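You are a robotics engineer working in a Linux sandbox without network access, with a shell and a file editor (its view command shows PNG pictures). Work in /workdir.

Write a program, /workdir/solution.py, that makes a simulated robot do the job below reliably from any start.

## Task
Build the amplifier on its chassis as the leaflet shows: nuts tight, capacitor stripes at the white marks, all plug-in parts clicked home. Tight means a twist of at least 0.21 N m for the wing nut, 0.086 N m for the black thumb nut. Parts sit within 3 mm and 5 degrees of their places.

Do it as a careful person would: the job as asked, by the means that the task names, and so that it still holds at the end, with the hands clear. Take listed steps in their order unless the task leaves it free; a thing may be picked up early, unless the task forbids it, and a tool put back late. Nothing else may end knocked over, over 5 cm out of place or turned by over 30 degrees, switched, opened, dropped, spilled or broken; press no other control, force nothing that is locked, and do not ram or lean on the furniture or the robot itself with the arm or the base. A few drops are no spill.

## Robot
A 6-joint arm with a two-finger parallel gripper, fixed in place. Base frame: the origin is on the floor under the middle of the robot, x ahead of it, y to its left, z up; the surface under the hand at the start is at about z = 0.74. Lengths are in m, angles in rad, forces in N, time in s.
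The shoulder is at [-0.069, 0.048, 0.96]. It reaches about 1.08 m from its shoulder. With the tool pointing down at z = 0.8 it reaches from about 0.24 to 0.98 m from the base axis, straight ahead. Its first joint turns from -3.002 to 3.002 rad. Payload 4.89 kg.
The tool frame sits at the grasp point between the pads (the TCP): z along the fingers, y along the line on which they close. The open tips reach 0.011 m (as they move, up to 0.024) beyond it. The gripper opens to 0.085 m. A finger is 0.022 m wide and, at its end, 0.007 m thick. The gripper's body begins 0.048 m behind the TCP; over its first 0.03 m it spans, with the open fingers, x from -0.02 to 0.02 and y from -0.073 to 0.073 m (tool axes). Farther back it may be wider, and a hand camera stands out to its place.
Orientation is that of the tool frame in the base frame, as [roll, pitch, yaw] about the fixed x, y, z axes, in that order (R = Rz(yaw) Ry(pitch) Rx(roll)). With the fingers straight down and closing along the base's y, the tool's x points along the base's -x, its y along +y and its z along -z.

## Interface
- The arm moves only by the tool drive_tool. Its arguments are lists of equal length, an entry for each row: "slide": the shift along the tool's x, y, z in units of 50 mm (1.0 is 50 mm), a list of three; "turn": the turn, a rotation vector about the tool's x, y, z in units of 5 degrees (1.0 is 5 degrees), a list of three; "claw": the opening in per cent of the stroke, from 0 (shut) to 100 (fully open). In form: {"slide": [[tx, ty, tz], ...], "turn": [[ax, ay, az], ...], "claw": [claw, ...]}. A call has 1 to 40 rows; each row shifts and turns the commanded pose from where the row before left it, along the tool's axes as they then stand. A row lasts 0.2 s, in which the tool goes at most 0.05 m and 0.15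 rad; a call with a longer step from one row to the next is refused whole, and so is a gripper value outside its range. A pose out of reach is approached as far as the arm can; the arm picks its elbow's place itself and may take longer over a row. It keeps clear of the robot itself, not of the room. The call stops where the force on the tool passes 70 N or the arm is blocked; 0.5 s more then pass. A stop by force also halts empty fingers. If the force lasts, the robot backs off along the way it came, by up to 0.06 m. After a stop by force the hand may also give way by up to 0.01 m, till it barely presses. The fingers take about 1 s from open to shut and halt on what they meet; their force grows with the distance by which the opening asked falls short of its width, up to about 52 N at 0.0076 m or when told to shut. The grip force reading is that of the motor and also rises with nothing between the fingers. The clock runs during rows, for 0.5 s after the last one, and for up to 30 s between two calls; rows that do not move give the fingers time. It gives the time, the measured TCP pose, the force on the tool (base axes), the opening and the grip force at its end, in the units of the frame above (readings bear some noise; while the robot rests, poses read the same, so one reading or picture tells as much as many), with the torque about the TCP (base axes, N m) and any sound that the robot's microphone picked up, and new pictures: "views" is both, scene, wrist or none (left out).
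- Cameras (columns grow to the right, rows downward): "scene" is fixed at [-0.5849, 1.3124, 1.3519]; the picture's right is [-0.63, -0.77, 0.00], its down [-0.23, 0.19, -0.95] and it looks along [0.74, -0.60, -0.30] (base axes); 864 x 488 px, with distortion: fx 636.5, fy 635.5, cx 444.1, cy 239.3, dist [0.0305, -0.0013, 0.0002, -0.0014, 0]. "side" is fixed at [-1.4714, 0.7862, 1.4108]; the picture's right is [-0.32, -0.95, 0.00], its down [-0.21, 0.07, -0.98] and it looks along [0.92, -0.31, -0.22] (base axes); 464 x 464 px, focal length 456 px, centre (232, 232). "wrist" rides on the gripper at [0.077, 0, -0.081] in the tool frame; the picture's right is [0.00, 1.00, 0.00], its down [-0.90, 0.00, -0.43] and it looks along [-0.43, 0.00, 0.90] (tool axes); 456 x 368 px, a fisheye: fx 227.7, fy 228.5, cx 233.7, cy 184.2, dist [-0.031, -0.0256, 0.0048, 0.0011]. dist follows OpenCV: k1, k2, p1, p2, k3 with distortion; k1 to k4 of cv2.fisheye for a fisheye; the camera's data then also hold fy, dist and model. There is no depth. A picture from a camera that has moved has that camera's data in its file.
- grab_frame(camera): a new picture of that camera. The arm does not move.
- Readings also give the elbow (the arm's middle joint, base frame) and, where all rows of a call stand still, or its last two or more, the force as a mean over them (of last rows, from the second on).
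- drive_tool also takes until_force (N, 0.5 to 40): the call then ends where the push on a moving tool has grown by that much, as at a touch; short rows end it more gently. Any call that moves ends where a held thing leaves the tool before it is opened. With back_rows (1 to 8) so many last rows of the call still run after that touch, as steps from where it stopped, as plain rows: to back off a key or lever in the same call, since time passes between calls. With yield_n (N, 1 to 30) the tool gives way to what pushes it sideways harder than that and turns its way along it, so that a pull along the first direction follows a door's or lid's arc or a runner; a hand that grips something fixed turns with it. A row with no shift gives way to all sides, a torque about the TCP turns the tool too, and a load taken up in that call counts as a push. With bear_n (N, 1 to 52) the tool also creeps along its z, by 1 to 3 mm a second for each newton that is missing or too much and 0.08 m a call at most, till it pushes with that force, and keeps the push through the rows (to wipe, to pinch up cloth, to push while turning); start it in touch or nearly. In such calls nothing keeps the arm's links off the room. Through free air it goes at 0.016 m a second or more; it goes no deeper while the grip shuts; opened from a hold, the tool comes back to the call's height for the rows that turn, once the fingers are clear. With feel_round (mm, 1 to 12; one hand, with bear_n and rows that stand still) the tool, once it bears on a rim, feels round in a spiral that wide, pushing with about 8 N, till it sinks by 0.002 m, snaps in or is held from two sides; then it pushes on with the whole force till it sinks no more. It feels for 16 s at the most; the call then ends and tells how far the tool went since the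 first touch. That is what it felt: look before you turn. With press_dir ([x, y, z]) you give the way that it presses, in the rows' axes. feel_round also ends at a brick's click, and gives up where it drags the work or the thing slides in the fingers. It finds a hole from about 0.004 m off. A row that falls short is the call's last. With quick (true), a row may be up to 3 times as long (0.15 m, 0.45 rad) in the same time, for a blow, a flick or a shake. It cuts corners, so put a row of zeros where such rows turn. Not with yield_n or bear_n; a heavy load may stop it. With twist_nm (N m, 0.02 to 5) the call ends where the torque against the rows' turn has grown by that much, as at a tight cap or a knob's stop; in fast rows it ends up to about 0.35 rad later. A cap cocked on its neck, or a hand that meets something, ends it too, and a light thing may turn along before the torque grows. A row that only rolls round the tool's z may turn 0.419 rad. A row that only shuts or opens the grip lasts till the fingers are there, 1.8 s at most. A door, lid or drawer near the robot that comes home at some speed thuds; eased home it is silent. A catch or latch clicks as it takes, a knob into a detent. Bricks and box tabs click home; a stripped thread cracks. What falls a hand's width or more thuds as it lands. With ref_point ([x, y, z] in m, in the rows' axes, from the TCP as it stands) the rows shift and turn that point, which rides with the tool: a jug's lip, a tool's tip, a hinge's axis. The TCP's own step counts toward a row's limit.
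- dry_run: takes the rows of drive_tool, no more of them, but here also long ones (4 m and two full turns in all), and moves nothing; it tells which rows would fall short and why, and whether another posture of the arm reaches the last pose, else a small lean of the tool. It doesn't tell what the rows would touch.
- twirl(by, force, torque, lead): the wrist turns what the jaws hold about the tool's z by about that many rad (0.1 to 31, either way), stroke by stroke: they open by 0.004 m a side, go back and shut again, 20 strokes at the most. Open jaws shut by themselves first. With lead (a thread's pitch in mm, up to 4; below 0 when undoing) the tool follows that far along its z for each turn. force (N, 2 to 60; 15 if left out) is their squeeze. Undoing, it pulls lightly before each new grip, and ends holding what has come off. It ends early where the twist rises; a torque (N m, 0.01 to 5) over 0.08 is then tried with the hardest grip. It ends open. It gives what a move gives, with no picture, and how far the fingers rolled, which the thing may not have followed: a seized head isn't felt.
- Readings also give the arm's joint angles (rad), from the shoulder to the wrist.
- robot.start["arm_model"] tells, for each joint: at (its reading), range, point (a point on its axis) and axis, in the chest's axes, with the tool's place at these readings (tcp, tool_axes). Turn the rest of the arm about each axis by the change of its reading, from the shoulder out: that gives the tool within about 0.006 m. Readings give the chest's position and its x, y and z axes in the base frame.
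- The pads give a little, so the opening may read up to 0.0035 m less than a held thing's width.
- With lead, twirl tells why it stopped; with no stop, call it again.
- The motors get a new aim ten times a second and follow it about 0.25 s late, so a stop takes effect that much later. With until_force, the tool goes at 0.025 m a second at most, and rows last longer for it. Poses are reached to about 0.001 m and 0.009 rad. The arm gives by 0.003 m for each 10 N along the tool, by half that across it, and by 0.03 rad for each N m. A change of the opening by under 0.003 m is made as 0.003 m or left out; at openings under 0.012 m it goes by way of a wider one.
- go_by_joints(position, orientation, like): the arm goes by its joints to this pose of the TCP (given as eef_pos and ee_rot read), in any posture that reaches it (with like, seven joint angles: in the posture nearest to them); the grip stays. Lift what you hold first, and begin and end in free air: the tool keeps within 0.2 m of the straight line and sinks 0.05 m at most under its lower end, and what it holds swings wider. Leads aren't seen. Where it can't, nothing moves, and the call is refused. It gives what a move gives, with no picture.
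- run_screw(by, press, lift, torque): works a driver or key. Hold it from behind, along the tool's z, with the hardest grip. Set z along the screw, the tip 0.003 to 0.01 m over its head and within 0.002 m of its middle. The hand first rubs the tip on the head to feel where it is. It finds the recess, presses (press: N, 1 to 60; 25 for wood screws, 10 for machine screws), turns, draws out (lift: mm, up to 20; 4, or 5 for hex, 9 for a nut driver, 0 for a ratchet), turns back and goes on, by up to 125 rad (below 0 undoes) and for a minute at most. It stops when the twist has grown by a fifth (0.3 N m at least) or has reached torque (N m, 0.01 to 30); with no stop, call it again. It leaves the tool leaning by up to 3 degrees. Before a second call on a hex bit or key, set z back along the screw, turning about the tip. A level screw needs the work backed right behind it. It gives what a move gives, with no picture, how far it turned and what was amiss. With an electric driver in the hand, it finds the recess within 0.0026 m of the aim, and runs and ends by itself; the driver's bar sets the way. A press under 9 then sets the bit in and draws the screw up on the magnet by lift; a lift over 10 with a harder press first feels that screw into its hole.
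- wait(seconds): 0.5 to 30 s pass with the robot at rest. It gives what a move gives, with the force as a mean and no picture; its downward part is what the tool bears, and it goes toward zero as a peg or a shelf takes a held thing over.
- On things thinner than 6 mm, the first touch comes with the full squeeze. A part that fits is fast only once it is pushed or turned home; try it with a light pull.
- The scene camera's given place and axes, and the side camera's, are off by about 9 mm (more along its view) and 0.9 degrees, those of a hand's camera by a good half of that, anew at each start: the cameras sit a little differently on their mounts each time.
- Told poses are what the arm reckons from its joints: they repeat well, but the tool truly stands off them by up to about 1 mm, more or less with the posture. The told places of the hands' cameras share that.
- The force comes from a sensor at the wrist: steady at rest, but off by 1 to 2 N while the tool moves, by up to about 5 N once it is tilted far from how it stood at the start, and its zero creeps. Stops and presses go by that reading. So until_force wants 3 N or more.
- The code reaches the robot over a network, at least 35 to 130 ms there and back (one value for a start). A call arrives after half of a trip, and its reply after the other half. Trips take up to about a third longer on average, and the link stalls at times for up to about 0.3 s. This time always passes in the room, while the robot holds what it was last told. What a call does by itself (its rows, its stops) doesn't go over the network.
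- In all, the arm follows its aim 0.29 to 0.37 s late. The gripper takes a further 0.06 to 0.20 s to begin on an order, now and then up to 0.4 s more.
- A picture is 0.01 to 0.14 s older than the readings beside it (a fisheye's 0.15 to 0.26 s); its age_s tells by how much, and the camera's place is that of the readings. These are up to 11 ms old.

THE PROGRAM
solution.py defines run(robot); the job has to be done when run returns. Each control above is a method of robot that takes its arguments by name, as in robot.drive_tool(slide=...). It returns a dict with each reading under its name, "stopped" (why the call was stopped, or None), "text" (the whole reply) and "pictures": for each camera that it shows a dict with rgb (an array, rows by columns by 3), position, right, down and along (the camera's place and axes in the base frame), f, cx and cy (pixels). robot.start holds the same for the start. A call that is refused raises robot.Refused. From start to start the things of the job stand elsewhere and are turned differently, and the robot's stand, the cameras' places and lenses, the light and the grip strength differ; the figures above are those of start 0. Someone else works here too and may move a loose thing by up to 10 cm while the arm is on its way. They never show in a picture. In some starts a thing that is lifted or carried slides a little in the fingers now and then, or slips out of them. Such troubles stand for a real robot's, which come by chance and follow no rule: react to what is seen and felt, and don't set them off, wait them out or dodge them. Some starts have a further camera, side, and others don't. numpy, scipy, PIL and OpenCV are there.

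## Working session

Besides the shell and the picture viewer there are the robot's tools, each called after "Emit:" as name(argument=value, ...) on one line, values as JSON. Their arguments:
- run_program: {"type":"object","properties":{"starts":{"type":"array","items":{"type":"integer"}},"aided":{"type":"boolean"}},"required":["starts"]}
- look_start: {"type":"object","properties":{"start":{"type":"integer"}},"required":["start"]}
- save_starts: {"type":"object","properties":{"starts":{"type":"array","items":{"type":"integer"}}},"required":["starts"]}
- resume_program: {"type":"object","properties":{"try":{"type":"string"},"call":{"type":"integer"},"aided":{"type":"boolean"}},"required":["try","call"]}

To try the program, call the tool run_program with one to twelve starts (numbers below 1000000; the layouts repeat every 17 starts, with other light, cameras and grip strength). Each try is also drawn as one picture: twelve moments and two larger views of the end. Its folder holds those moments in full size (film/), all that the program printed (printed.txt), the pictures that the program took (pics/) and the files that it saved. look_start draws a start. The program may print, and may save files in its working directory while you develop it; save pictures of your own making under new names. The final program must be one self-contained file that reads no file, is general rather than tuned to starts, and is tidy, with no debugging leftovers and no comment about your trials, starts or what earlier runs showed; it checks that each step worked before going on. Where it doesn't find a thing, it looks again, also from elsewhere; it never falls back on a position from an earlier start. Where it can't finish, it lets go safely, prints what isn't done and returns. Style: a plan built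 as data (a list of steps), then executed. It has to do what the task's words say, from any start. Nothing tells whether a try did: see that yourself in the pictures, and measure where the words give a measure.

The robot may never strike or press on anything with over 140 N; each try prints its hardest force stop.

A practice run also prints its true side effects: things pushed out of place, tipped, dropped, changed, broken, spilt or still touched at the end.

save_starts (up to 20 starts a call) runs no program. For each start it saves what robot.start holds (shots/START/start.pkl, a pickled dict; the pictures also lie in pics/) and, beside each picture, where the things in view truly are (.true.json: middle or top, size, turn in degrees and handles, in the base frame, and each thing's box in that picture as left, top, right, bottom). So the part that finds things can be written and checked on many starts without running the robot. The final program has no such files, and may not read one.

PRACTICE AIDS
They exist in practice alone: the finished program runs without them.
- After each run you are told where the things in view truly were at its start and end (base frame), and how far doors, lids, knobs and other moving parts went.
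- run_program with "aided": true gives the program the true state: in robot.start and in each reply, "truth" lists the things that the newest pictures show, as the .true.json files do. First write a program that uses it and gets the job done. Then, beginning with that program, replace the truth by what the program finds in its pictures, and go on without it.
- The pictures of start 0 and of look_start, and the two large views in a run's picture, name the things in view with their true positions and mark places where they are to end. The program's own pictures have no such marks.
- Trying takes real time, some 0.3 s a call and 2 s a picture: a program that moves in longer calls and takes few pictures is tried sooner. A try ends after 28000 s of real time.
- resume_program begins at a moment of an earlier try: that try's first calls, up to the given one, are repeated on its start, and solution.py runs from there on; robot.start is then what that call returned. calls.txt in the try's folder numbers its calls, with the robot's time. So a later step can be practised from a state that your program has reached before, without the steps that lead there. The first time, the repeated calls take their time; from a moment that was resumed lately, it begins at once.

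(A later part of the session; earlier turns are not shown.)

```bash
cd /workdir; cat src/p60*.py src/p70*.py
```

```text
# ---------------------------------------------------------------- what is known to stand where

@dataclass(eq=False)
class Thing:
    """likeness: how well the search bore it out; merit: how well close views did, if there were any;
    handled: it has been in the hand, so its kind is certain; fell: it has fallen, so it may lie anyhow."""
    kind: Kind
    pose: np.ndarray
    fitted: bool = False
    likeness: float = 1.0
    merit: float = None
    handled: bool = False
    fell: bool = False

    @property
    def doubted(self):
        return self.merit is not None and self.merit < self.kind.sure

    @property
    def middle(self):
        return self.kind.middle_at(self.pose)

    def outline(self):
        return cv2.convexHull(np.float32(carry(self.pose, self.kind.corners)[:, :2]))

    def covers(self, point, margin):
        return cv2.pointPolygonTest(self.outline(), (float(point[0]), float(point[1])), True) > -margin


class World:
    """The things with a model, and the relief of all else."""

    FAR = 0.03

    def __init__(self):
        self.things = []
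        self.level = BENCH_HEIGHT
        self.relief = self.roofs = None

    def take_relief(self, relief):
        self.relief, self.level = relief, relief.frame[2, 3]
        self.roofs = [cv2.dilate(relief.heights, cv2.getStructuringElement(cv2.MORPH_ELLIPSE, (n, n)))
                      for n in (3, 11, 21)]

    def add(self, thing):
        """Enters a thing, which then stands for what the relief had in its place."""
        self.things.append(thing)
        self.relief.leave_out(thing.kind, thing.pose, 0.012)
        self.take_relief(self.relief)

    def fitted(self, kind):
        return next(thing for thing in self.things if thing.fitted and thing.kind is kind)

    def move_assembly(self, member, pose):
        """Moves the chassis and all that is fitted to it so that one of them comes to a pose."""
        change = pose @ inverse(member.pose)
        for thing in self.things:
            if thing.fitted:
                thing.pose = change @ thing.pose

    def decks(self):
        """The broad things on which a part may land, each with the height of its main face."""
        return [(thing, carry(thing.pose, thing.kind.solids[0].corners)[:, 2].max()) for thing in self.things
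                if thing.kind.radius > 0.025 and thing.kind is not LEAFLET and not thing.doubted]

    def scene(self, point, without=(), within=0.08):
        """The models that may show near a point."""
        return [(thing.kind.solids, thing.pose) for thing in self.things if thing not in without
                and length(thing.middle - point) < thing.kind.radius + within]

    def headroom(self, points, radii):
        """The room that is left between each of some balls and the bench with its relief."""
        roof = 0 if self.relief is None else np.choose(
            np.digitize(radii, (0.008, 0.032)), [self.relief.at(r, points) for r in self.roofs])
        return points[..., 2] - radii - self.level - roof

    def room(self, points, radii, without=(), only=None):
        """The room, up to FAR, that is left round each of some balls."""
        flat, radii = points.reshape(-1, 3), np.broadcast_to(radii, points.shape[:-1]).ravel()
        room = np.full(len(flat), self.FAR)
        if only is None:
            room = np.minimum(room, self.headroom(flat, radii))
        centre = flat.mean(0)
        extent = (lengths(flat - centre) + radii).max() + self.FAR
        for thing in only or self.things:
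            if thing in without or length(thing.middle - centre) > thing.kind.radius + extent:
                continue
            near = np.flatnonzero(lengths(flat - thing.middle) < thing.kind.radius + radii + self.FAR)
            local = carry(inverse(thing.pose), flat[near])
            for solid in thing.kind.solids:
                close = lengths(local - solid.middle) < solid.radius + radii[near] + room[near]
                if close.any():
                    some = near[close]
                    room[some] = np.minimum(room[some], solid.distance(local[close]) - radii[some])
        return room.reshape(points.shape[:-1])

    def free_distance(self, without):
        """For each cell of the relief, how far the nearest thing or edge of the bench is."""
        free = np.uint8(self.relief.bench & (self.relief.heights == 0))
        for thing in self.things:
            if thing not in without:
                corners = self.relief.index(carry(thing.pose, thing.kind.corners))
                cv2.fillConvexPoly(free, cv2.convexHull(np.int32(np.rint(corners))), 0)
        return cv2.distanceTransform(free, cv2.DIST_L2, 5) * self.relief.PITCH


# ---------------------------------------------------------------- planning grips and ways

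HOVER = 0.045
LEAN_LIMIT = 62 * DEG


@dataclass
class Move:
    """A way to take a thing to a goal. hold is the tool's pose in the thing's frame."""
    cost: float
    hold: np.ndarray
    width: float
    opening: float
    source: np.ndarray
    goal: np.ndarray


def lean_of(tool):
    return math.acos(np.clip(-tool[2, 2], -1, 1))


def righted(kind, pose, stance, share=1.0):
    """A pose turned to a stance the shortest way, or by a share of that way."""
    up = max((same[:3, :3] @ stance[2, :3] for same in kind.same_as(pose)), key=lambda vector: vector[2])
    turned = turn(unit(np.cross(up, Z)) * share * math.acos(np.clip(up[2], -1, 1))) @ pose
    return kind.resting(turned, kind.middle_at(pose), kind.lowest(pose))


def grip_frames(kind, pose):
    """Each grip of a kind with each way to turn the finger tips, which stand at the grip's middle."""
    rolls = kind.cylinder and abs(pose[2, 2]) < 0.9
    for grip in kind.grips:
        level = heading(pose[2, :2]) + 90 * DEG * grip.axis[0] if rolls else 0
        spins = range(SPINS // kind.twins if kind.cylinder else 1)
        other, steps = X if grip.axis[2] else Z, range(1 if grip.axis[2] and kind.cylinder else 24)
        for spin, sign, step in itertools.product(spins, (1, -1), steps):
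            frame = np.eye(4)
            frame[:3, :3] = np.array([np.cross(other, sign * grip.axis), sign * grip.axis, -other]).T
            spun = turn((level + spin * math.tau / SPINS) * Z)
            frame = spun @ shift(*grip.patch.mean(0)) @ frame @ turn(step * 15 * DEG * Y)
            yield grip, frame, carry(inverse(frame) @ spun, grip.patch)


def seatings(patch, least):
    """Where the tips may stand from a grip's middle, and how well the pads cover its faces there."""
    deepest = min(patch[:, 2].max() / MM + 5, 34 + patch[:, 2].min() / MM)
    places = np.array([(x, 0, z) for x in (0, -2, 2, -4, 4, -6, 6, -8, 8)
                       for z in np.arange(deepest, patch[:, 2].min() / MM + 2.5, -1.0)]) * MM
    away = patch - places[:, None]
    cover = np.clip(np.minimum(0.011 - np.abs(away[..., 0]), -away[..., 2]) / 0.002, 0, 1).mean(1)
    worth = 1 - 0.75 * (1 - cover) / (1 - least) - 25 * np.abs(places[:, 0])
    return places[cover > least], worth[cover > least]


class Planner:
    def __init__(self, world, kinematics):
        self.world, self.kinematics = world, kinematics

    def body_balls(self, angles, extra=()):
        """Balls round the wrist, the forearm and the hand's body, and more in the tool's frame."""
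        (elbow, end, root, centre), tool = self.kinematics.chain(angles)
        balls = np.vstack([HAND_BALLS, *extra])
        return np.vstack([np.c_[carry(tool, balls[:, :3]), balls[:, 3]], [*centre, 0.068], [*root, 0.068],
                          *[[*(end + (elbow - end) * k / 4), 0.066] for k in range(3)]])

    def body_room(self, postures, extra=(), without=()):
        balls = np.array([self.body_balls(angles, extra) for angles in postures])
        return self.world.room(balls[..., :3], balls[..., 3], without).min(1)

    def view_posture(self, tool):
        """The joint angles for looking from a pose with open fingers; None where there is no room."""
        angles = self.kinematics.joints(tool, 0.1)
        if angles is None or angles[2] < 0.3 or abs(math.sin(angles[4])) < 0.35:
            return None
        return angles if self.body_room([angles], [finger_balls(STROKE)])[0] > 0.009 else None

    def posture_cost(self, tool, without=()):
        """How awkward it is for the arm to come down to this pose; None where it cannot."""
        angles = self.kinematics.joints(tool, 0.12)
        if angles is None or self.kinematics.joints(shift(0, 0, HOVER + 0.02) @ tool) is None:
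            return None
        room = self.body_room([angles], without=without)[0]
        if room < 0 or abs(math.sin(angles[4])) < 0.35:
            return None
        return (0.3 * max(0, 1 - room / 0.015) + 0.3 * max(0, 0.6 - angles[2])
                + 0.01 * angles[5] ** 2 + 0.15 * lean_of(tool) ** 2)

    def seating_costs(self, thing, pose, tips, width, opening, places):
        """The cost of each place of the tips about a pose of the tips; inf where they do not fit."""
        tool = tips @ shift(0, 0, -tip_depth(width))
        skin = np.vstack([finger_points(opening), finger_points(width + 0.0025)])
        lowest = (carry(tool, skin[:, :3])[:, 2] - skin[:, 3]).min() + places @ tool[2, :3]
        floor = thing.kind.lowest(pose) + MM if thing.kind.cradled else self.world.level
        fit, costs = np.flatnonzero(lowest > floor), np.full(len(places), np.inf)
        cost = self.posture_cost(tool, [thing]) if len(fit) else None
        if cost is not None:
            points = carry(tool, skin[None, :, :3] + places[fit, None])
            ground = self.world.headroom(points, skin[:, 3]).min(1)
            room = self.world.room(points, skin[:, 3], [thing], only=self.world.things).min(1)
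            own = self.world.room(points, skin[:, 3], only=[Thing(thing.kind, pose)]).min(1)
            cost += np.array([0.1, 0.5]) @ np.maximum(0, 1 - np.array([ground, room]) / 0.002)
            costs[fit] = np.where(np.min([ground, room, own], 0) > 0, cost, np.inf)
        return costs

    def moves(self, thing, goals, leans=(0, LEAN_LIMIT)):
        """Ways to take a thing to any of some poses, with a lean in a range there, best first."""
        kind, found, known = thing.kind, [], {}

        def suitable(poses, limits, spread):
            """The poses in which the frame leans within limits and its fingers stand about level."""
            ups = poses[:, 2, :3] @ frame[:3, :3]
            slopes, angles = np.abs(ups[:, 1]), np.arccos(np.clip(-ups[:, 2], -1, 1))
            good = (slopes < 0.4) & (limits[0] <= angles) & (angles <= limits[1])
            return poses[good & (slopes <= slopes[good].min(initial=1) + spread)]

        def costs_at(pose):
            tips = pose @ frame
            key = (grip, places.tobytes(), *np.round(tips[:3].ravel(), 4))
            if key not in known:
                known[key] = self.seating_costs(thing, pose, tips, grip.width, opening, places)
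            return known[key] + 3 * abs(tips[2, 1])

        sources = np.array(kind.same_as(thing.pose))
        goals = np.array([same for goal in goals for same in kind.same_as(goal)]).reshape(-1, 4, 4)
        for grip, frame, patch in grip_frames(kind, thing.pose):
            starts, ends = suitable(sources, (0, LEAN_LIMIT), 1), suitable(goals, leans, 0.1)
            if not len(starts) or not len(ends):
                continue
            places, worth = seatings(patch, grip.least)
            opening = min(STROKE, grip.width + 0.007)
            start_costs = np.array([costs_at(start) for start in starts])
            for goal in ends if np.isfinite(start_costs).any() else ():
                total = grip.cost + costs_at(goal) + start_costs.min(0) - worth
                best = total.argmin()
                if np.isfinite(total[best]):
                    hold = frame @ shift(*places[best] - tip_depth(grip.width) * Z)
                    found.append(Move(total[best], hold, grip.width, opening,
                                      starts[start_costs[:, best].argmin()], goal))
        return sorted(found, key=lambda move: move.cost)

    def spots(self, thing, towards, count=4):
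        """Roomy places on the bench, well within reach, to put a thing down on its way."""
        relief, free = self.world.relief, self.world.free_distance([thing])
        cells = relief.cells[..., :2]
        out = lengths(cells - self.kinematics.base[:2])
        way = lengths(cells - thing.middle[:2]) + lengths(cells - towards[:2])
        worth = np.minimum(free, thing.kind.radius + 0.06) - 0.06 * way - np.maximum(0, np.abs(out - 0.6) - 0.14)
        for _ in range(count):
            spot = cells.reshape(-1, 2)[worth.argmax()]
            worth[lengths(cells - spot) < 0.09] = -1
            yield spot, free

    def resting_places(self, thing, stance, spot, free):
        """Poses of a thing in a stance on a spot that leave room round it."""
        kind = thing.kind
        low, high = kind.corners.min(0), kind.corners.max(0)
        box = np.stack(np.meshgrid(*np.linspace(low, high, 9).T), -1).reshape(-1, 3)
        poses = [kind.resting(orientation, spot, self.world.level)
                 for tilt in (kind.tilts if stance is UPRIGHT else [0])
                 for orientation in orientations(kind, [stance @ turn(tilt * DEG * X)], 30)]
        return [pose for pose in poses if self.world.relief.at(free, carry(pose, box)).min() > 0.012]

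    def route(self, thing, goal, leans, stops):
        """The first move of a way to a goal on which a thing is put down so many times; or None.

        At its last stop it stands upright, if it is of a kind that can.
        """
        if not stops:
            return next(iter(self.moves(thing, [goal], leans)), None)
        upright = [stance for stance in thing.kind.stances if stance is UPRIGHT]
        others = [stance for stance in thing.kind.stances + thing.kind.tumbles if stance is not UPRIGHT]
        source = thing.pose
        for stance in (upright or others) if stops == 1 else others:
            for spot, free in self.spots(thing, place_of(goal), 4 // stops):
                tried = []
                for move in self.moves(thing, self.resting_places(thing, stance, spot, free)):
                    settled = righted(thing.kind, move.goal, stance)
                    if len(tried) < 12 // stops ** 2 and all(length(settled[:3, 2] - a) > 0.01 for a in tried):
                        tried.append(settled[:3, 2])
                        thing.pose = settled
                        onward = self.route(thing, goal, leans, stops - 1)
                        thing.pose = source
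                        if onward:
                            return move
        return None

    def way_out(self, thing):
        """A move that turns a thing as far as may be to how it is laid out, to settle; or None."""
        spot, free = next(self.spots(thing, thing.middle))
        for share, height in itertools.product((1, 5 / 6, 2 / 3, 1 / 2, 1 / 3, 0), (0, 0.005)):
            stance = righted(thing.kind, thing.pose, thing.kind.stances[0], share)
            goals = [shift(0, 0, height) @ pose for pose in self.resting_places(thing, stance, spot, free)]
            for move in self.moves(thing, goals):
                return move
        return None

    def rolls_over(self, tips, gap, thing):
        """The tool straight down with its tips at a point, rolls from there, and the room at each."""
        tool = pointing_down(tips + tip_depth(gap) * Z, heading(tips - self.kinematics.base))
        tool = tool @ turn(-self.kinematics.joints(tool, -1)[5] * Z)
        rolls, skin = np.arange(-160, 161, 2.5) * DEG, finger_points(gap)
        poses = [tool @ turn(roll * Z) for roll in rolls]
        room = self.world.room(np.array([carry(pose, skin[:, :3]) for pose in poses]), skin[:, 3], [thing])
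        return tool, rolls, np.where([self.posture_cost(pose, [thing]) is None for pose in poses], -1, room.min(1))

    def lifts(self, pose, angles, height):
        """Postures over a pose: swung up from the shoulder, straight up, and up towards the robot."""
        inward = np.r_[unit(self.kinematics.base[:2] - pose[:2, 3]), 0]
        places = [max(0, height) * (Z + slant * inward) for slant in (0, 0.6)]
        postures = [self.kinematics.joints(shift(*place) @ pose, -0.02) for place in places]
        return [self.kinematics.raised(angles, height)] + [other for other in postures if other is not None]

    def way(self, start, goal, extra, without=()):
        """Legs of tool poses from one pose in the air to another, as low as is free; or None."""
        def free(first, last):
            return self.body_room(self.kinematics.between(first, last, 4), extra, without).min() >= least

        ends = [self.kinematics.joints(pose, -0.02) for pose in (start, goal)]
        if ends[0] is None or ends[1] is None:
            return None
        least = min(0.008, *self.body_room(ends, extra, without) - 0.001)
        lower, higher = sorted((start[2, 3], goal[2, 3]))
        for level in [lower, *(higher + np.arange(0, 0.4, 0.025))]:
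            lifted = [next((up for up in self.lifts(pose, end, level - pose[2, 3]) if free(end, up)), None)
                      for pose, end in zip((start, goal), ends)]
            if lifted[0] is not None and lifted[1] is not None and free(*lifted):
                corners = [ends[0], *lifted, ends[1]]
                return [[self.kinematics.chain(q)[1] for q in self.kinematics.between(a, b)]
                        for a, b in zip(corners, corners[1:]) if length(a - b) > 1e-6]
        return None
# ---------------------------------------------------------------- going about

def above(pose, height):
    return shift(0, 0, height) @ pose


class Pilot:
    """Takes the hand, and what it holds, through the air. hold is the tool's pose in that thing's frame."""

    def __init__(self, robot):
        self.arm = Arm(robot)
        self.world = World()
        self.planner = Planner(self.world, self.arm.kinematics)
        self.held = self.hold = None

    def go(self, poses, **options):
        if not self.arm.follow(poses, **options):
            raise Setback(f'the arm stopped: {self.arm.stopped}')

    def go_warily(self, pose, force=8):
        """A straight way that ends at a touch. One stop alone may come from the sensor's noise."""
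        for _ in range(2):
            if self.arm.follow([pose], pace=0.005, rest=2, until_force=force):
                return True
        return False

    def balls(self, gap):
        """Balls round the fingers, as they are and at a gap, and round their load (tool frame)."""
        balls = [finger_balls(self.arm.gap), finger_balls(gap)]
        if self.held:
            points = carry(inverse(self.hold), self.held.kind.skin)
            balls.append(np.c_[points, np.full(len(points), 0.004)])
        return balls

    def clear_of(self, tool, balls):
        """The lowest pose straight over one of the tool in which the balls have room."""
        for _ in range(20):
            angles = self.arm.kinematics.joints(tool, -0.02)
            if (angles is None or self.arm.kinematics.joints(above(tool, 0.005)) is None
                    or self.planner.body_room([angles], balls)[0] > 0.008):
                break
            tool = above(tool, 0.005)
        return tool

    def travel(self, goal, gap=None):
        """Goes to a pose in the air. On the way, empty fingers go to the gap if one is given."""
        balls = self.balls(self.arm.gap if gap is None else gap)
        first, last = self.clear_of(self.arm.aim, balls), self.clear_of(goal, balls)
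        legs = self.planner.way(first, last, balls)
        if legs is None:
            raise Setback('there is no free way')
        if first is not self.arm.aim:
            self.go([first], pace=0.02, rest=1)
        if gap is not None:
            self.arm.claw = 100 * gap / STROKE
        self.go([pose for leg in legs for pose in leg + leg[-1:]], rest=2)
        if last is not goal and not self.go_warily(goal):
            raise Setback('the hand met something on its way down')

    def can_reach(self, tool):
        balls = self.balls(STROKE)
        return self.planner.way(self.clear_of(self.arm.aim, balls), tool, balls) is not None

    def look_from(self, tool):
        self.travel(tool, STROKE)
        return self.arm.look()
```

```bash
cd /workdir; cat src/p75*.py
```

```text
# ---------------------------------------------------------------- finding things

# Places of the camera in the chassis's frame: (x, y) for a survey of the bench round it, for a
# closer sweep and for the assembly; (x, y, height, yaw, lean) for finding how it sits on the hand.
SURVEY = [(-0.4, -0.15), (-0.15, -0.17), (0.1, -0.17), (0.35, -0.17), (0.55, -0.15),
          (0.5, 0.08), (0.3, 0.08), (0, 0.02), (-0.35, 0.05)]
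SWEEP = [(side * x, y) for side, y in ((1, -0.25), (-1, -0.08), (1, 0.1)) for x in np.linspace(-0.6, 0.6, 8)]
OVER_ASSEMBLY = [(-0.09, -0.05), (0.07, -0.05)]
GAUGING = [(0, -0.05, 0.2, 0, 0), (0.1, 0, 0.17, 1.5, 0), (-0.1, 0, 0.17, -1.5, 0),
           (0, -0.16, 0.15, 0, 0.5), (0.024, 0.018, 0.19, 2.2, -0.3), (-0.024, 0.018, 0.19, -2.2, -0.3)]
BIG = [BOARD, PAD, DISC, RING, COVER, CONTROL, CARD, CAPACITOR, CARD_RACK]
SMALL = [RELAY, FUSE, WING_NUT, THUMB_NUT, ORANGE_KNOB, GREY_KNOB]
SIGHT = np.array([-0.35, 0, 0.937])


def camera_at(point, yaw, lean=0.0):
    """The pose of the tool that puts its camera at a point."""
    tool = pointing_down((0, 0, 0), yaw, lean)
    return shift(*point - carry(tool, place_of(CAMERA_IN_TOOL))) @ tool


class Scout:
    """Looks for things with the hand camera and enters them in the world.

    fall is where the hand was when it lost a part, as long as that part is not picked up again.
    A fallen part shows against earlier views: records of the assembly, and those of the stock.
    """

    def __init__(self, pilot, counts):
        self.pilot, self.counts = pilot, counts
        self.arm, self.world, self.planner = pilot.arm, pilot.world, pilot.planner
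        self.chassis = None
        self.fall, self.records, self.stock = None, [], []

    def take_stock(self):
        self.pilot.go([above(self.arm.aim, max(0, HIGH - self.arm.aim[2, 3]))])
        overview = self.find_chassis()
        self.stock = self.survey(SURVEY, 0.33)
        views = self.stock + [overview]
        self.map_bench(views)
        self.gauge_lens(overview)
        self.map_bench(views)
        for kinds in [[kind] for kind in BIG] + [SMALL]:
            self.enter(views, kinds)

    def within_reach(self, tool):
        """The tool's pose, drawn towards the robot as far as needed; None if that does not help."""
        inward = np.r_[unit(self.arm.kinematics.base[:2] - tool[:2, 3]), 0]
        for step in np.arange(0, 0.3, 0.015):
            if self.planner.view_posture(shift(*step * inward) @ tool) is not None:
                return shift(*step * inward) @ tool
        return None

    def find_chassis(self):
        """Looks round from high up, and returns a view from over the chassis."""
        for out, bearing in itertools.product((0.42, 0.62), (35, -15, 80, -60, 120, -105, 160, -150)):
            place = self.arm.kinematics.base + out * turn(bearing * DEG * Z)[:3, 0]
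            tool = self.within_reach(camera_at(np.r_[place[:2], HIGH + 0.08], bearing * DEG))
            guess = None if tool is None else chassis_guess(self.pilot.look_from(tool))
            if guess is None:
                continue
            yaw = heading(place_of(guess))
            tool = self.within_reach(camera_at(place_of(guess) + turn(yaw * Z)[:3, :3] @ (-0.08, 0, 0.4), yaw))
            view = self.pilot.look_from(tool)
            guess = chassis_guess(view)
            if guess is not None:
                pose, score = fit_chassis(view, guess)
                if score > 0.1:
                    self.chassis = Thing(CHASSIS, pose, fitted=True)
                    return view
        raise Setback('the chassis is not to be seen')

    def survey(self, stations, height, yaw=0.0):
        """Views from those of some stations that the arm can get to."""
        frame, views = self.chassis.pose, []
        for x, y in stations:
            tool = self.within_reach(camera_at(carry(frame, (x, y, height)), heading(frame[:3, 1]) + yaw))
            if tool is not None and self.pilot.can_reach(tool):
                views.append(self.pilot.look_from(tool))
        return views

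    def record_assembly(self):
        if self.fall is None:
            self.records = self.survey(OVER_ASSEMBLY, 0.2)

    def lose_track(self, thing):
        """Notes that a part may have moved or toppled where it was left."""
        thing.fell, self.fall = True, thing.middle

    def revisit(self, earlier_views):
        views = []
        for earlier in earlier_views:
            if self.pilot.can_reach(earlier.tool):
                views.append(self.pilot.look_from(earlier.tool))
                views[-1].earlier = earlier
        return views

    def map_bench(self, views):
        relief = Relief(views, self.chassis.pose)
        leaflet = relief.leaflet()
        self.world.take_relief(relief)
        self.world.things = []
        self.world.add(self.chassis)
        if leaflet is not None:
            self.world.add(Thing(LEAFLET, leaflet))

    def gauge_lens(self, overview):
        views, frame = [overview], self.chassis.pose
        for x, y, height, yaw, lean in GAUGING:
            for more in (0, 0.03, 0.06, 0.09):
                tool = camera_at(carry(frame, (x, y, height + more)), heading(frame[:3, 1]) + yaw, lean)
                if self.planner.view_posture(tool) is not None:
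                    views.append(self.pilot.look_from(tool))
                    break
        self.chassis.pose, = fit_lens(self.arm.lens, [(views, CHASSIS.solids, frame)])

    def enter(self, views, kinds):
        """Enters the likeliest sightings of some kinds, as many of each as are still missing."""
        def free(point, margin=0.002):
            return (self.world.relief.at(self.world.relief.bench, point)
                    and length(point - self.chassis.middle) < 0.75
                    and not any(length((thing.middle - point)[:2]) < 0.008 if thing.doubted
                                else thing.covers(point, margin)
                                for thing in self.world.things if thing.kind is not CARD_RACK))

        around = [(CHASSIS.solids, self.chassis.pose)]
        found = [Thing(kind, pose, likeness=likeness) for kind in kinds for rest in kind.rests
                 for likeness, pose in sightings(views, kind, self.world.level + rest, free, around)]
        for thing in sorted(found, key=lambda thing: -thing.likeness):
            known = sum(other.kind is thing.kind and not other.doubted for other in self.world.things)
            if thing.likeness > 0.25 and known < self.counts.get(thing.kind, 1) and free(thing.middle, 0.004):
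                self.world.things = [other for other in self.world.things
                                     if not (other.doubted and other.covers(thing.middle, 0.01))]
                self.world.add(thing)

    def suspects(self, views, kind):
        """What looks like a part that fell, be it on the bench or on other things; best first."""
        others = [thing for thing in self.world.things if not thing.doubted]
        scene, found = [(thing.kind.solids, thing.pose) for thing in others], []
        built = [(thing.kind.solids, thing.pose) for thing in others if thing.fitted]
        decks = [(deck, level) for deck, level in self.world.decks() if deck.covers(self.fall, 0.2)]
        for deck, level in [(None, self.world.level), *decks]:
            def wanted(point):
                if deck:
                    return deck.covers(point, 0.5 * kind.radius)
                return self.world.relief.at(self.world.relief.bench, point) and not self.chassis.covers(point, 0)

            def hints(view, *sought):
                if view.earlier is None:
                    return [point for point in patches(view, *sought)
                            if not any(thing.covers(point, 0) for thing in others)]
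                return changes(view, *sought, () if view.earlier in self.records else built)

            for _, pose in sightings(views, kind, level, wanted, scene, hints, kind.stances + kind.tumbles)[:8]:
                judges = best_views(views, kind.middle_at(pose), 3)
                if judges:
                    merit, _ = borne_out(judges, kind, pose, ASKEW, scene)
                    likeness = merit - length((place_of(pose) - self.fall)[:2])
                    found.append(Thing(kind, pose, likeness=likeness, handled=True, fell=True))
        seen = [other for other in others if other.kind is kind]
        for thing in sorted(found, key=lambda thing: -thing.likeness):
            if all(length((other.middle - thing.middle)[:2]) > 0.6 * kind.radius for other in seen):
                seen.append(thing)
                yield thing

    def look_closely(self, thing, lean, yaw=None):
        """A close view of a thing with about this lean, and heading if one is given; or None."""
        point, options = thing.middle, []
        roll = self.arm.reply['joint angles'][-1]
        distance = 0.165 + 0.5 * max(0, thing.kind.radius - 0.03)
        for towards, tilt, more in itertools.product(np.arange(24) * 15 * DEG, (0, 0.25, 0.5, 0.75), (0, 0.05)):
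            tool = pointing_down((0, 0, 0), towards, tilt)
            eye = point - (distance + more) * tool[:3, :3] @ SIGHT
            tool = camera_at(eye, towards, tilt)
            angles = self.planner.view_posture(tool)
            if angles is not None:
                line = point + np.outer(np.arange(0.02, 0.12, 0.008), unit(eye - point))
                hidden = self.world.room(line, 0.006, [thing]).min() < 0
                astray = 0.1 * abs(angles[5] - roll) if yaw is None else abs(wrapped(towards - yaw))
                cost = 2 * abs(tilt - lean) + 10 * more + astray + 0.04 * angles[5] ** 2 + 2 * hidden
                options.append((cost, tool))
        for _, tool in sorted(options, key=lambda option: option[0])[:12]:
            if self.pilot.can_reach(tool):
                return self.pilot.look_from(tool)
        return None

    def identify(self, thing, views):
        """Corrects a thing's kind and pose by what views show in its place, and sets its merit."""
        around, found = self.world.scene(thing.middle, [thing]), []
        for kind in SMALL if thing.kind in SMALL and not thing.handled else [thing.kind]:
            for rest, stance in itertools.product(kind.rests, kind.stances):
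                likeness, pose = recognise(views, kind, thing.middle, self.world.level + rest, 0.008, around, [stance])
                pose, fit = fit_pose(views, kind.solids, pose, around=around)
                found.append((likeness + fit, fit, kind, pose))
        thing.merit, fit, thing.kind, thing.pose = max(found, key=lambda option: option[0])
        if len(views) > 1:
            askew, better = fit_pose(views, thing.kind.solids, thing.pose, ASKEW, around, WIDE_TO_FINE)
            thing.merit += max(0, better - fit - 0.15)
            if better > fit + 0.3 and length(as_six(inverse(thing.pose) @ askew)[3:]) > 6 * DEG:
                thing.pose = askew

    def locate(self, thing, views):
        """Finds how a fallen part lies, be it on or against something else, and sets its merit."""
        kind, point = thing.kind, thing.middle
        around = self.world.scene(point, [thing])
        merit, pose = borne_out(views, kind, thing.pose, ASKEW, around)
        found = [(merit - 0.15, pose)]
        levels = [level for deck, level in self.world.decks()
                  if deck is not thing and deck.covers(point, kind.radius)]
        if not self.chassis.covers(point, -kind.radius):
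            levels.append(self.world.level)
        stable = kind.stances + kind.tumbles
        for stances in (stable, tumbled(kind))[:len(views)]:
            guesses = [recognise(views, kind, point, level, 0.006 + 0.3 * kind.radius, around, [stance])
                       for stance, level in itertools.product(stances, levels)]
            for _, guess in sorted(guesses, key=lambda guess: -guess[0])[:10]:
                if stances is stable:
                    found.append(borne_out(views, kind, guess, ON_LEVEL, around))
                if len(views) > 1:
                    merit, pose = borne_out(views, kind, guess, ASKEW, around)
                    found.append((merit - 0.15, pose))
            thing.merit, thing.pose = max(found, key=lambda option: option[0])
            if thing.merit > kind.sure + 0.45:
                break

    def refit(self, thing, views):
        """Refines the pose of a thing that is known well."""
        around = self.world.scene(thing.middle, [thing])
        if thing.kind is CAPACITOR:
            thing.pose = by_stripe(views, thing.pose)
        thing.pose, _ = fit_pose(views, thing.kind.solids, thing.pose, around=around)
        if thing.kind is CAPACITOR:
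            thing.pose = by_stripe(views, thing.pose)

    def examine(self, thing):
        """Looks at a thing from above and aslant, and returns the views."""
        kind, pose, views = thing.kind, thing.pose, [self.look_closely(thing, 0)]
        if views[0] is None:
            thing.merit = 0.0
            return []
        judge = self.locate if thing.fell else self.identify
        judge(thing, views)
        yaw = heading(thing.middle - views[0].eye) + math.copysign(1.5, self.arm.reply['joint angles'][-1])
        if abs(thing.pose[2, 2]) < 0.5 and kind.cylinder and (kind is CAPACITOR or thing.fell):
            yaw = heading(thing.pose[:3, 2])
        views += filter(None, [self.look_closely(thing, 0.5, yaw + more) for more in (0, math.pi)])
        judge(thing, views)
        if thing.kind is CAPACITOR:
            self.refit(thing, views)
        if not thing.doubted:
            self.refit_neighbours(thing, views)
        elif not thing.fell:
            if thing.merit < 0.6 * thing.kind.sure:
                thing.kind, thing.pose = kind, pose
            if all(paints_at(view, thing.middle) == BENCH for view in views):
                self.world.things.remove(thing)
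            self.enter(views, [kind])
        return views

    def refit_neighbours(self, thing, views):
        for other in self.world.things:
            if (other is not thing and not other.fitted and other.kind is not LEAFLET
                    and other.covers(thing.middle, thing.kind.radius + 0.035)):
                pose, fit = fit_pose(views, other.kind.solids, other.pose, ON_LEVEL,
                                     self.world.scene(other.middle, [other]), WIDE_TO_FINE)
                if fit > 0.15:
                    other.pose = pose

    def searches(self):
        """Sets of views, ever more thorough."""
        if self.fall is None:
            yield self.survey(SURVEY, 0.3, 0.5)
        else:
            nearest = sorted(self.stock, key=lambda view: length(view.eye - self.fall))
            yield self.revisit(nearest[:3] + self.records)
            yield self.revisit(nearest[3:])
        yield self.survey(SWEEP, 0.22)

    def candidates(self, kind):
        """What may be a part of this kind: things that are known, then what searches turn up."""
        def known(wanted):
            while things := [thing for thing in self.world.things if not thing.fitted and wanted(thing)]:
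                yield max(things, key=lambda thing: thing.likeness)

        def own(thing):
            return thing.kind is kind and not thing.doubted

        def mistakable(thing):
            return kind in SMALL and thing.kind in SMALL and thing.merit is None

        yield from itertools.islice(known(own), 6)
        for views in self.searches():
            for _ in range(2):
                self.enter(views, [kind])
                yield from itertools.islice(known(own), 2)
            yield from known(mistakable)

    def fallen_candidates(self, kind):
        """What may be the part that fell: what was last taken for it, then what searches turn up."""
        yield from [thing for thing in self.world.things if thing.fell and not thing.fitted]
        for views in self.searches():
            yield from itertools.islice(self.suspects(views, kind), 3)

    def confirm(self, thing, kind, share=1.0):
        """Close views of a thing, if they bear out its kind with a share of the usual merit."""
        self.world.things = [thing] + [other for other in self.world.things if other is not thing
                                       and (other.fitted or not (other.fell and thing.fell))]
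        views = self.examine(thing)
        return views if thing.kind is kind and thing.merit >= share * kind.sure else None

    def find(self, kind):
        """A loose part of this kind that close views bear out, and those views."""
        tried = []
        for thing in self.candidates(kind) if self.fall is None else self.fallen_candidates(kind):
            if views := self.confirm(thing, kind):
                return thing, views
            tried += [thing] * (thing.kind is kind)
        for thing in sorted(tried, key=lambda thing: -thing.merit)[:1]:
            if views := self.confirm(thing, kind, 0.6):
                return thing, views
        raise Setback(f'no {kind.name} is to be seen')
```

```bash
cd /workdir; cat src/p80*.py src/p90*.py
```

```text
# ---------------------------------------------------------------- handling parts

STIFFNESS = 3000
# How far a part is expected to sit from where it was gripped, and how far it may slide (tool axes).
IN_HAND = (0.0015, 0.0005, 0.0005, 0.004, 0.005, 0.01)
SLIDING = (0.005, 0.0005, 0.005, 0.02, 0.25, 0.02)


class Handler:
    """Takes parts up, lowers them by feel and lets them go."""

    def __init__(self, pilot, scout):
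        self.pilot, self.scout = pilot, scout
        self.arm, self.world, self.planner = pilot.arm, pilot.world, pilot.planner
        self.move = None
        self.unloaded = 0.0

    @property
    def held_pose(self):
        return self.arm.pose @ inverse(self.pilot.hold)

    @property
    def push(self):
        return self.arm.force[2] - self.unloaded

    @property
    def snapped(self):
        return 'snap' in self.arm.heard

    def holds(self):
        width = self.move.width
        return max(0.0012, width - 0.004) < self.arm.gap < width + 0.002 and not self.arm.lost

    def fetch(self, kind, goal, leans):
        """Takes a part so that it can go to a goal, if need be after turning or moving it."""
        for _ in range(6):
            thing, views = self.scout.find(kind)
            for stops in (0, 1, 2) if self.scout.fall is None or kind is BOARD else (1, 2, 0):
                if move := self.planner.route(thing, goal, leans, stops):
                    break
            anyhow = move is None
            move = move or self.planner.way_out(thing)
            if move is None:
                raise Setback(f'there is no room to grip the {kind.name}')
            self.take(thing, move, views)
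            if not stops:
                return
            self.set_down(move.goal)
            if anyhow:
                self.scout.lose_track(thing)
        raise Setback(f'the {kind.name} cannot be taken so that it fits')

    def take(self, thing, move, views):
        thing.pose, self.move = move.source, move
        self.pilot.travel(above(thing.pose @ move.hold, HOVER), move.opening)
        last = self.arm.look()
        self.scout.refit(thing, views + [last])
        fit = Edges(last, thing.kind.solids, thing.pose, self.world.scene(thing.middle, [thing])).score()
        if fit < -0.4 or length(as_six(inverse(move.source) @ thing.pose)[3:]) > 20 * DEG:
            raise Setback(f'the {thing.kind.name} does not lie as it did')
        tool = thing.pose @ move.hold
        self.pilot.go([above(tool, HOVER)])
        if not (self.pilot.go_warily(above(tool, 0.004)) and self.arm.follow([tool], pace=0.002, rest=2)):
            raise Setback(f'the fingers met something over the {thing.kind.name}')
        # The pads centre and square the part; along them, it stays where it was.
        hold = move.hold @ nudge(as_six(inverse(tool) @ self.arm.pose) * (1, 0, 1, 0, 1, 0))
        self.arm.grip(move.width - thing.kind.squeeze)
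        self.arm.follow([], rest=3, loaded=True)
        if not self.holds():
            self.arm.grip(move.opening)
            raise Setback(f'the fingers did not close on the {thing.kind.name}')
        unloaded = self.arm.force[2]
        self.pilot.go([above(self.arm.aim, 0.004)], pace=0.002, rest=3, loaded=True)
        if unloaded - self.arm.force[2] > 8:
            self.arm.follow([tool], pace=0.002, rest=1)
            self.arm.grip(move.opening)
            raise Setback(f'the {thing.kind.name} does not come up')
        self.world.things.remove(thing)
        self.pilot.held, self.pilot.hold = thing, hold
        thing.handled, self.scout.fall = True, None
        self.pilot.go([above(self.arm.aim, HOVER)], pace=0.02, rest=1)

    def measure_hold(self, view):
        """Corrects the hold by a view, and returns the part's pose."""
        part, axes = self.pilot.held, view.tool[:3, :3]
        if not self.holds():
            raise Setback(f'the {part.kind.name} has left the fingers')
        expected = view.tool @ inverse(self.pilot.hold)
        around = self.world.scene(place_of(expected), within=0.15)
        pose, fit = fit_pose([view], part.kind.solids, expected, IN_HAND, around, axes=axes)
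        slid, better = fit_pose([view], part.kind.solids, expected, SLIDING, around, WIDE_TO_FINE, axes)
        before, after = (view.pixels(carry(either, part.kind.corners)) for either in (pose, slid))
        if better > fit + 0.25 and lengths(after - before).max() > 2:
            self.pilot.hold = inverse(slid) @ view.tool
            raise Setback(f'the {part.kind.name} has slid in the fingers')
        self.pilot.hold = inverse(pose) @ view.tool
        return pose

    def sink(self, depth, limit, step):
        """Goes down in steps till a snap or a push over the limit, or for a depth through free air."""
        self.arm.follow([], rest=3)
        self.unloaded, self.arm.heard = self.arm.force[2], ''
        floor = self.arm.pose[2, 3] - depth
        for _ in range(int((depth + 2 * limit / STIFFNESS) / step) + 3):
            self.pilot.go([above(self.arm.aim, -step)], rest=3, loaded=True)
            if self.snapped or self.push > limit or self.arm.pose[2, 3] < floor:
                break

    def ease(self):
        """Takes all but a light touch off what the hand presses on."""
        for _ in range(3):
            if self.push > 5:
                self.arm.follow([above(self.arm.aim, (self.push - 3) / STIFFNESS)], pace=0.004, rest=3, loaded=True)

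    def feel_round(self, force):
        """Rubs the held part on the rim that it rests on, till it drops in."""
        self.ease()
        self.arm.follow([], rest=1, bear_n=force, feel_round=3, press_dir=(-self.arm.aim[2, :3]).tolist())
        self.arm.follow([], rest=3, loaded=True)

    def withdraw(self):
        self.pilot.go([above(self.arm.aim, 0.004)], pace=0.002)
        self.pilot.go([above(self.arm.aim, HOVER)], pace=0.02, rest=1)

    def let_go(self):
        """Releases the held part where it is, and returns it."""
        self.ease()
        part = self.pilot.held
        part.pose, part.likeness, part.merit = self.held_pose, 2.0, None
        self.arm.grip(self.move.opening)
        self.pilot.held = None
        self.world.add(part)
        self.withdraw()
        return part

    def set_down(self, pose):
        tool = pose @ self.pilot.hold
        self.pilot.travel(above(tool, HOVER))
        if self.pilot.go_warily(above(tool, 0.005)):
            self.sink(0.008, 2, 0.001)
        else:
            self.unloaded = self.arm.force[2]
        self.let_go()

    def press(self, part, top, limit, step, rubs=()):
        """Presses with the shut finger tips on a part whose top is to come to a point, till it snaps.

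        If it does not, the tips drag it by each of some shifts.
        """
        tool, rolls, room = self.planner.rolls_over(top, 0, part)
        best = (np.minimum(room, 0.003) - 0.0002 * np.abs(rolls)).argmax()
        if room[best] < 0:
            raise Setback(f'there is no room to press the {part.kind.name}')
        proud = max(0, part.kind.highest(part.pose) - top[2]) + 0.003
        tool = above(tool @ turn(rolls[best] * Z), proud)
        self.pilot.travel(above(tool, 0.025), 0.0)
        self.arm.grip(0)
        self.pilot.go_warily(tool)
        self.sink(proud + 0.002, limit, step)
        for rub in rubs:
            if not self.snapped:
                self.pilot.go([shift(*rub) @ self.arm.aim], pace=0.001, rest=3, loaded=True)
        self.ease()
        self.withdraw()
        if not self.snapped:
            self.scout.lose_track(part)
            raise Setback(f'the {part.kind.name} does not click home')

    def recover(self):
        """Gets the hand clear after a setback, and puts back what it still holds."""
        empty = self.arm.lost or self.arm.gap < self.arm.claw / 100 * STROKE + 0.0015
        if self.pilot.held and empty:
            self.pilot.held, self.scout.fall = None, place_of(self.arm.pose)
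        lifted = above(self.arm.aim, 0.06)
        free = self.arm.kinematics.joints(lifted) is None or self.pilot.go_warily(lifted, 14)
        if self.pilot.held and free:
            self.set_down(self.move.source)
        elif self.pilot.held:
            self.unloaded = self.arm.force[2]
            self.let_go()
# ---------------------------------------------------------------- fitting parts

PITCH = 0.8 * MM
# Pushes (N): by the pads' friction, with the open tips on a part's ledge, and with the shut tips.
PUSH_IN_GRIP, PUSH_ON_LEDGE, PUSH_WITH_TIPS = 31, 46, 50


@dataclass
class Wrench:
    """How the fingers turn a nut: their gap on it, shut on it and clear of it, the height of their
    tips over its base, and the twist to reach (N m), which is well over what counts as tight."""
    width: float
    squeeze: float
    opening: float
    height: float
    twist: float


WRENCHES = {WING_NUT: Wrench(0.0035, 0.0, 0.039, 0.0105, 0.32),
            THUMB_NUT: Wrench(0.0156, 0.006, 0.0205, 0.013, 0.12)}


@dataclass
class Step:
    """A part goes to a seat in the frame of a base. Heights over the seat (mm): at entry, it would
    meet a rim if it were off; at rest, it comes to bear if it is not."""
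    name: str
    method: str
    kind: Kind
    base: Kind
    seat: np.ndarray
    entry: float
    rest: float = 0.0
    lean: float = 0.02


class Builder:
    """Carries out steps. Each method ends with the part fitted, or raises a Setback."""

    def __init__(self, robot, plan):
        counts = {step.kind: sum(other.kind is step.kind for other in plan) for step in plan}
        self.pilot = Pilot(robot)
        self.scout = Scout(self.pilot, counts)
        self.handler = Handler(self.pilot, self.scout)
        self.arm, self.world, self.planner = self.pilot.arm, self.pilot.world, self.pilot.planner

    def do(self, step):
        base = self.world.fitted(step.base)
        self.scout.record_assembly()
        self.handler.fetch(step.kind, above(base.pose @ step.seat, step.rest * MM), (0, step.lean))
        part, seat = self.pilot.held, inverse(base.pose) @ above(self.handler.move.goal, -step.rest * MM)
        getattr(self, step.method)(step, base, seat)
        if step.kind is not WING_NUT:
            part.pose = base.pose @ seat
        part.fitted = True

    def line_up(self, step, base, seat):
        """Holds the part over its seat and measures both in one picture. Returns the seat's pose."""
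        self.pilot.travel(above(base.pose @ seat @ self.pilot.hold, max(step.entry + 5, 20) * MM))
        self.arm.follow([], rest=1)
        view = self.arm.look()
        held = (step.kind.solids, self.handler.measure_hold(view))
        pose, fit = fit_pose([view], base.kind.solids, base.pose,
                             around=[held, *self.world.scene(base.middle, [base], 0.2)])
        if fit < 0:
            raise Setback(f'the {base.kind.name} is not where it was')
        self.world.move_assembly(base, pose)
        self.arm.go_exactly(above(base.pose @ seat @ self.pilot.hold, (step.entry + 2) * MM))
        return base.pose @ seat

    def height_over(self, goal):
        """How high the held part is over its goal, in millimetres."""
        return (self.handler.held_pose[2, 3] - goal[2, 3]) / MM

    def bring_in(self, step, base, seat):
        """Lowers the held part over its bolt or pins, till it rests."""
        goal, highest = self.line_up(step, base, seat), step.rest + min(3.0, 0.55 * (step.entry - step.rest))
        self.handler.sink((step.entry - step.rest + 6) * MM, 4, 0.002)
        if highest < self.height_over(goal) < step.entry + 1.5:
            self.handler.feel_round(8)
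        if not step.rest - 3 < self.height_over(goal) < highest:
            raise Setback(f'the {step.kind.name} stopped {self.height_over(goal):.1f} mm over its seat')
        return goal

    def lay(self, step, base, seat):
        self.bring_in(step, base, seat)
        self.handler.let_go()

    def plug(self, step, base, seat):
        """Pushes a part in. Only one that has passed its socket's rim gets more than a grip's push."""
        goal, handler = self.line_up(step, base, seat), self.handler

        def on_rim():
            return not handler.snapped and self.height_over(goal) > step.entry - 2.5

        handler.sink((step.entry + 3) * MM, PUSH_IN_GRIP, 0.002)
        if on_rim():
            handler.feel_round(PUSH_IN_GRIP)
        handler.ease()
        if on_rim() or not handler.snapped and self.height_over(goal) < -1:
            raise Setback(f'the {step.kind.name} stopped {self.height_over(goal):.1f} mm over its seat')
        if step.kind is CONTROL and not handler.snapped:
            handler.sink(0.003, PUSH_ON_LEDGE, 0.002)
            if not handler.snapped:
                raise Setback('the control board does not click home')
        part = handler.let_go()
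        if not handler.snapped:
            handler.press(part, np.r_[goal[:2, 3], step.kind.highest(goal)], PUSH_WITH_TIPS, 0.002)

    def clip_in(self, step, base, seat):
        """Lays a fuse on its clips and presses it in. One that lies on an end stop is rubbed off it."""
        goal = self.line_up(step, base, seat)
        self.handler.sink((step.entry + 2 - step.rest) * MM, 1.5, 0.001)
        fuse, top = self.handler.let_go(), np.r_[FUSE.middle_at(goal)[:2], FUSE.highest(goal)]
        rubs = np.outer((2, -4, 5, -6, 3), goal[:3, 2]) * MM
        self.handler.press(fuse, top, 20, 0.001, rubs)

    def screw_on(self, step, base, seat):
        goal = self.bring_in(step, base, seat)
        nut = self.handler.let_go()
        nut.pose[2, 3] = goal[2, 3]
        wrench, thread = WRENCHES[nut.kind], step.rest * MM / PITCH * math.tau
        turned, tight = self.tighten(nut, wrench, thread)
        self.arm.grip(wrench.opening)
        self.handler.withdraw()
        if not tight or turned < 0.7 * thread:
            trouble = Setback if turned < 1 else Impasse
            raise trouble(f'the {nut.kind.name} is not home and tight after {turned / math.tau:.1f} turns')

    def stroke(self, nut, wrench):
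        """The tool's pose on the seated nut, and the widest span of rolls, half a turn at most."""
        tips = place_of(nut.pose) + (wrench.height + tip_depth(wrench.width) - tip_depth(wrench.opening)) * Z
        tool, rolls, room = self.planner.rolls_over(tips, wrench.opening, nut)
        spans = [(rolls[first], rolls[last]) for first, last in itertools.combinations(range(len(rolls)), 2)
                 if rolls[last] - rolls[first] < math.pi + 0.01 and room[first:last + 1].min() > 0]
        if not spans:
            raise Setback(f'there is no room to turn the {nut.kind.name}')
        return tool, *max(spans, key=lambda span: span[1] - span[0] - 0.01 * abs(span[0] + span[1]))

    def tighten(self, nut, wrench, thread):
        """Turns a nut down a thread (rad) by strokes. Returns how far it went and whether it is tight.

        A quick stroke ends where the twist rises. That takes the load off, so the twist is then
        built up again in small steps, till it lasts, or has often peaked far over its mark.
        """
        arm, (tool, first, last) = self.arm, self.stroke(nut, wrench)

        def roll_of(pose):
            return heading((inverse(tool) @ pose)[:3, 0])

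        def on_nut():
            return above(tool, max(0, thread - turned) * PITCH / math.tau) @ turn(roll * Z)

        def rolled(angle):
            return [arm.aim @ turn(angle * part * Z) for part in (0.5, 1)]

        roll = first + (roll_of(nut.pose) - first) % math.pi * (nut.kind is WING_NUT)
        turned, wary, peaks = 0.0, 0, 0
        self.pilot.travel(above(on_nut(), 0.03), wrench.opening)
        if not self.pilot.go_warily(on_nut()):
            return turned, False
        slack = arm.steady_twist()
        arm.grip(wrench.squeeze)
        for _ in range(250):
            if abs(arm.gap - wrench.width) > 0.003 or turned > 1.6 * thread:
                break
            if wary:
                arm.follow(rolled(min(last - roll, 0.08))[1:], rest=1, loaded=True)
            else:
                arm.follow(rolled(last - roll), pace=0.12, rest=1, loaded=True, twist_nm=wrench.twist)
            turned, roll = turned + roll_of(arm.pose) - roll, roll_of(arm.pose)
            nut.pose = nut.pose @ turn((roll_of(nut.pose) - roll) * Z)
            snug = 'torque' in (arm.stopped or '') or arm.twist - slack > 0.55 * wrench.twist
            if wary and arm.twist - slack > 1.5 * wrench.twist:
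                peaks += 1
                if peaks > 5 or arm.steady_twist() - slack > wrench.twist:
                    return turned, True
            wary = 4 if snug else max(0, wary - 1)
            if roll > last - 0.03:
                arm.grip(wrench.opening)
                back, roll = first - roll, first
                if not arm.follow([*rolled(back), on_nut()], pace=0.12):
                    break
                arm.grip(wrench.squeeze)
        return turned, False

    def attempt(self, action, *arguments, times=6):
        """Repeats an action that meets with setbacks, and returns whether it came off."""
        for _ in range(times):
            try:
                action(*arguments)
                return True
            except Setback as setback:
                print(f'Setback: {setback}.')
            except Impasse as impasse:
                print(f'Giving up: {impasse}.')
                return False
            for _ in range(3):
                try:
                    self.handler.recover()
                    break
                except Setback as setback:
                    print(f'Setback while clearing up: {setback}.')
            else:
                return False
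        return False

    def leave(self):
        """Lets go of what may still be held, as low as can be, and takes the hand clear."""
        if self.pilot.held:
            self.pilot.go_warily(above(self.arm.aim, self.world.level - self.arm.aim[2, 3]))
            self.arm.grip(self.handler.move.opening)
        self.arm.follow([above(self.arm.aim, max(0, HIGH - 0.06 - self.arm.aim[2, 3]))], pace=0.02, rest=2)


# ---------------------------------------------------------------- the job, as the leaflet shows it

def at(x, y, z, stance=UPRIGHT):
    return shift(x * MM, y * MM, z * MM) @ stance


PLAN = [
    Step('rubber pad on the bolt', 'lay', PAD, CHASSIS, at(BOLT_X, 0, 8), entry=45, rest=2),
    Step('ring transformer on the pad', 'lay', RING, CHASSIS, at(BOLT_X, 0, 12), entry=41),
    Step('clamp disc on the transformer', 'lay', DISC, CHASSIS, at(BOLT_X, 0, 42), entry=11),
    Step('wing nut', 'screw_on', WING_NUT, CHASSIS, at(BOLT_X, 0, 46), entry=7.3, rest=5),
    Step('main board on the studs', 'lay', BOARD, CHASSIS, at(BOARD_X, 0, 20), entry=9, lean=LEAN_LIMIT),
    Step('back thumb nut', 'screw_on', THUMB_NUT, CHASSIS, at(BOARD_X - 96, 61, 22), entry=7.3, rest=5),
    Step('front thumb nut', 'screw_on', THUMB_NUT, CHASSIS, at(BOARD_X + 96, -61, 22), entry=7.3, rest=5),
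    Step('back fuse', 'clip_in', FUSE, BOARD, at(-50, -19, 12.2, X_UP), entry=4.5, rest=2.6),
    Step('front fuse', 'clip_in', FUSE, BOARD, at(-50, -41, 12.2, X_UP), entry=4.5, rest=2.6),
    Step('relay', 'plug', RELAY, BOARD, at(-66, 28, 2), entry=6),
    Step('fuse cover', 'plug', COVER, BOARD, at(-66, -30, 2.5), entry=10),
    Step('back capacitor', 'plug', CAPACITOR, BOARD, at(-15, 40, 2.5), entry=8.5),
    Step('front capacitor', 'plug', CAPACITOR, BOARD, at(-15, -40, 2.5), entry=8.5),
    Step('left amplifier card', 'plug', CARD, BOARD, at(30, 30, 2.5), entry=8.5, lean=LEAN_LIMIT),
    Step('right amplifier card', 'plug', CARD, BOARD, at(68, 30, 2.5), entry=8.5, lean=LEAN_LIMIT),
    Step('control board', 'plug', CONTROL, BOARD, at(46, -34, 2.5), entry=5),
    Step('left grey knob', 'plug', GREY_KNOB, CONTROL, at(POTS[0], 0, 21.3), entry=10),
    Step('middle grey knob', 'plug', GREY_KNOB, CONTROL, at(POTS[1], 0, 21.3), entry=10),
    Step('orange knob', 'plug', ORANGE_KNOB, CONTROL, at(POTS[2], 0, 21.3), entry=10),
]


def run(robot):
    builder, left = Builder(robot, PLAN), list(PLAN)
    if builder.attempt(builder.scout.take_stock, times=2):
        while left and builder.attempt(builder.do, left[0]):
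            print(f'Done: {left.pop(0).name}.')
    builder.leave()
    print('Not done: ' + ', '.join(step.name for step in left) + '.' if left else 'The amplifier is built.')
```

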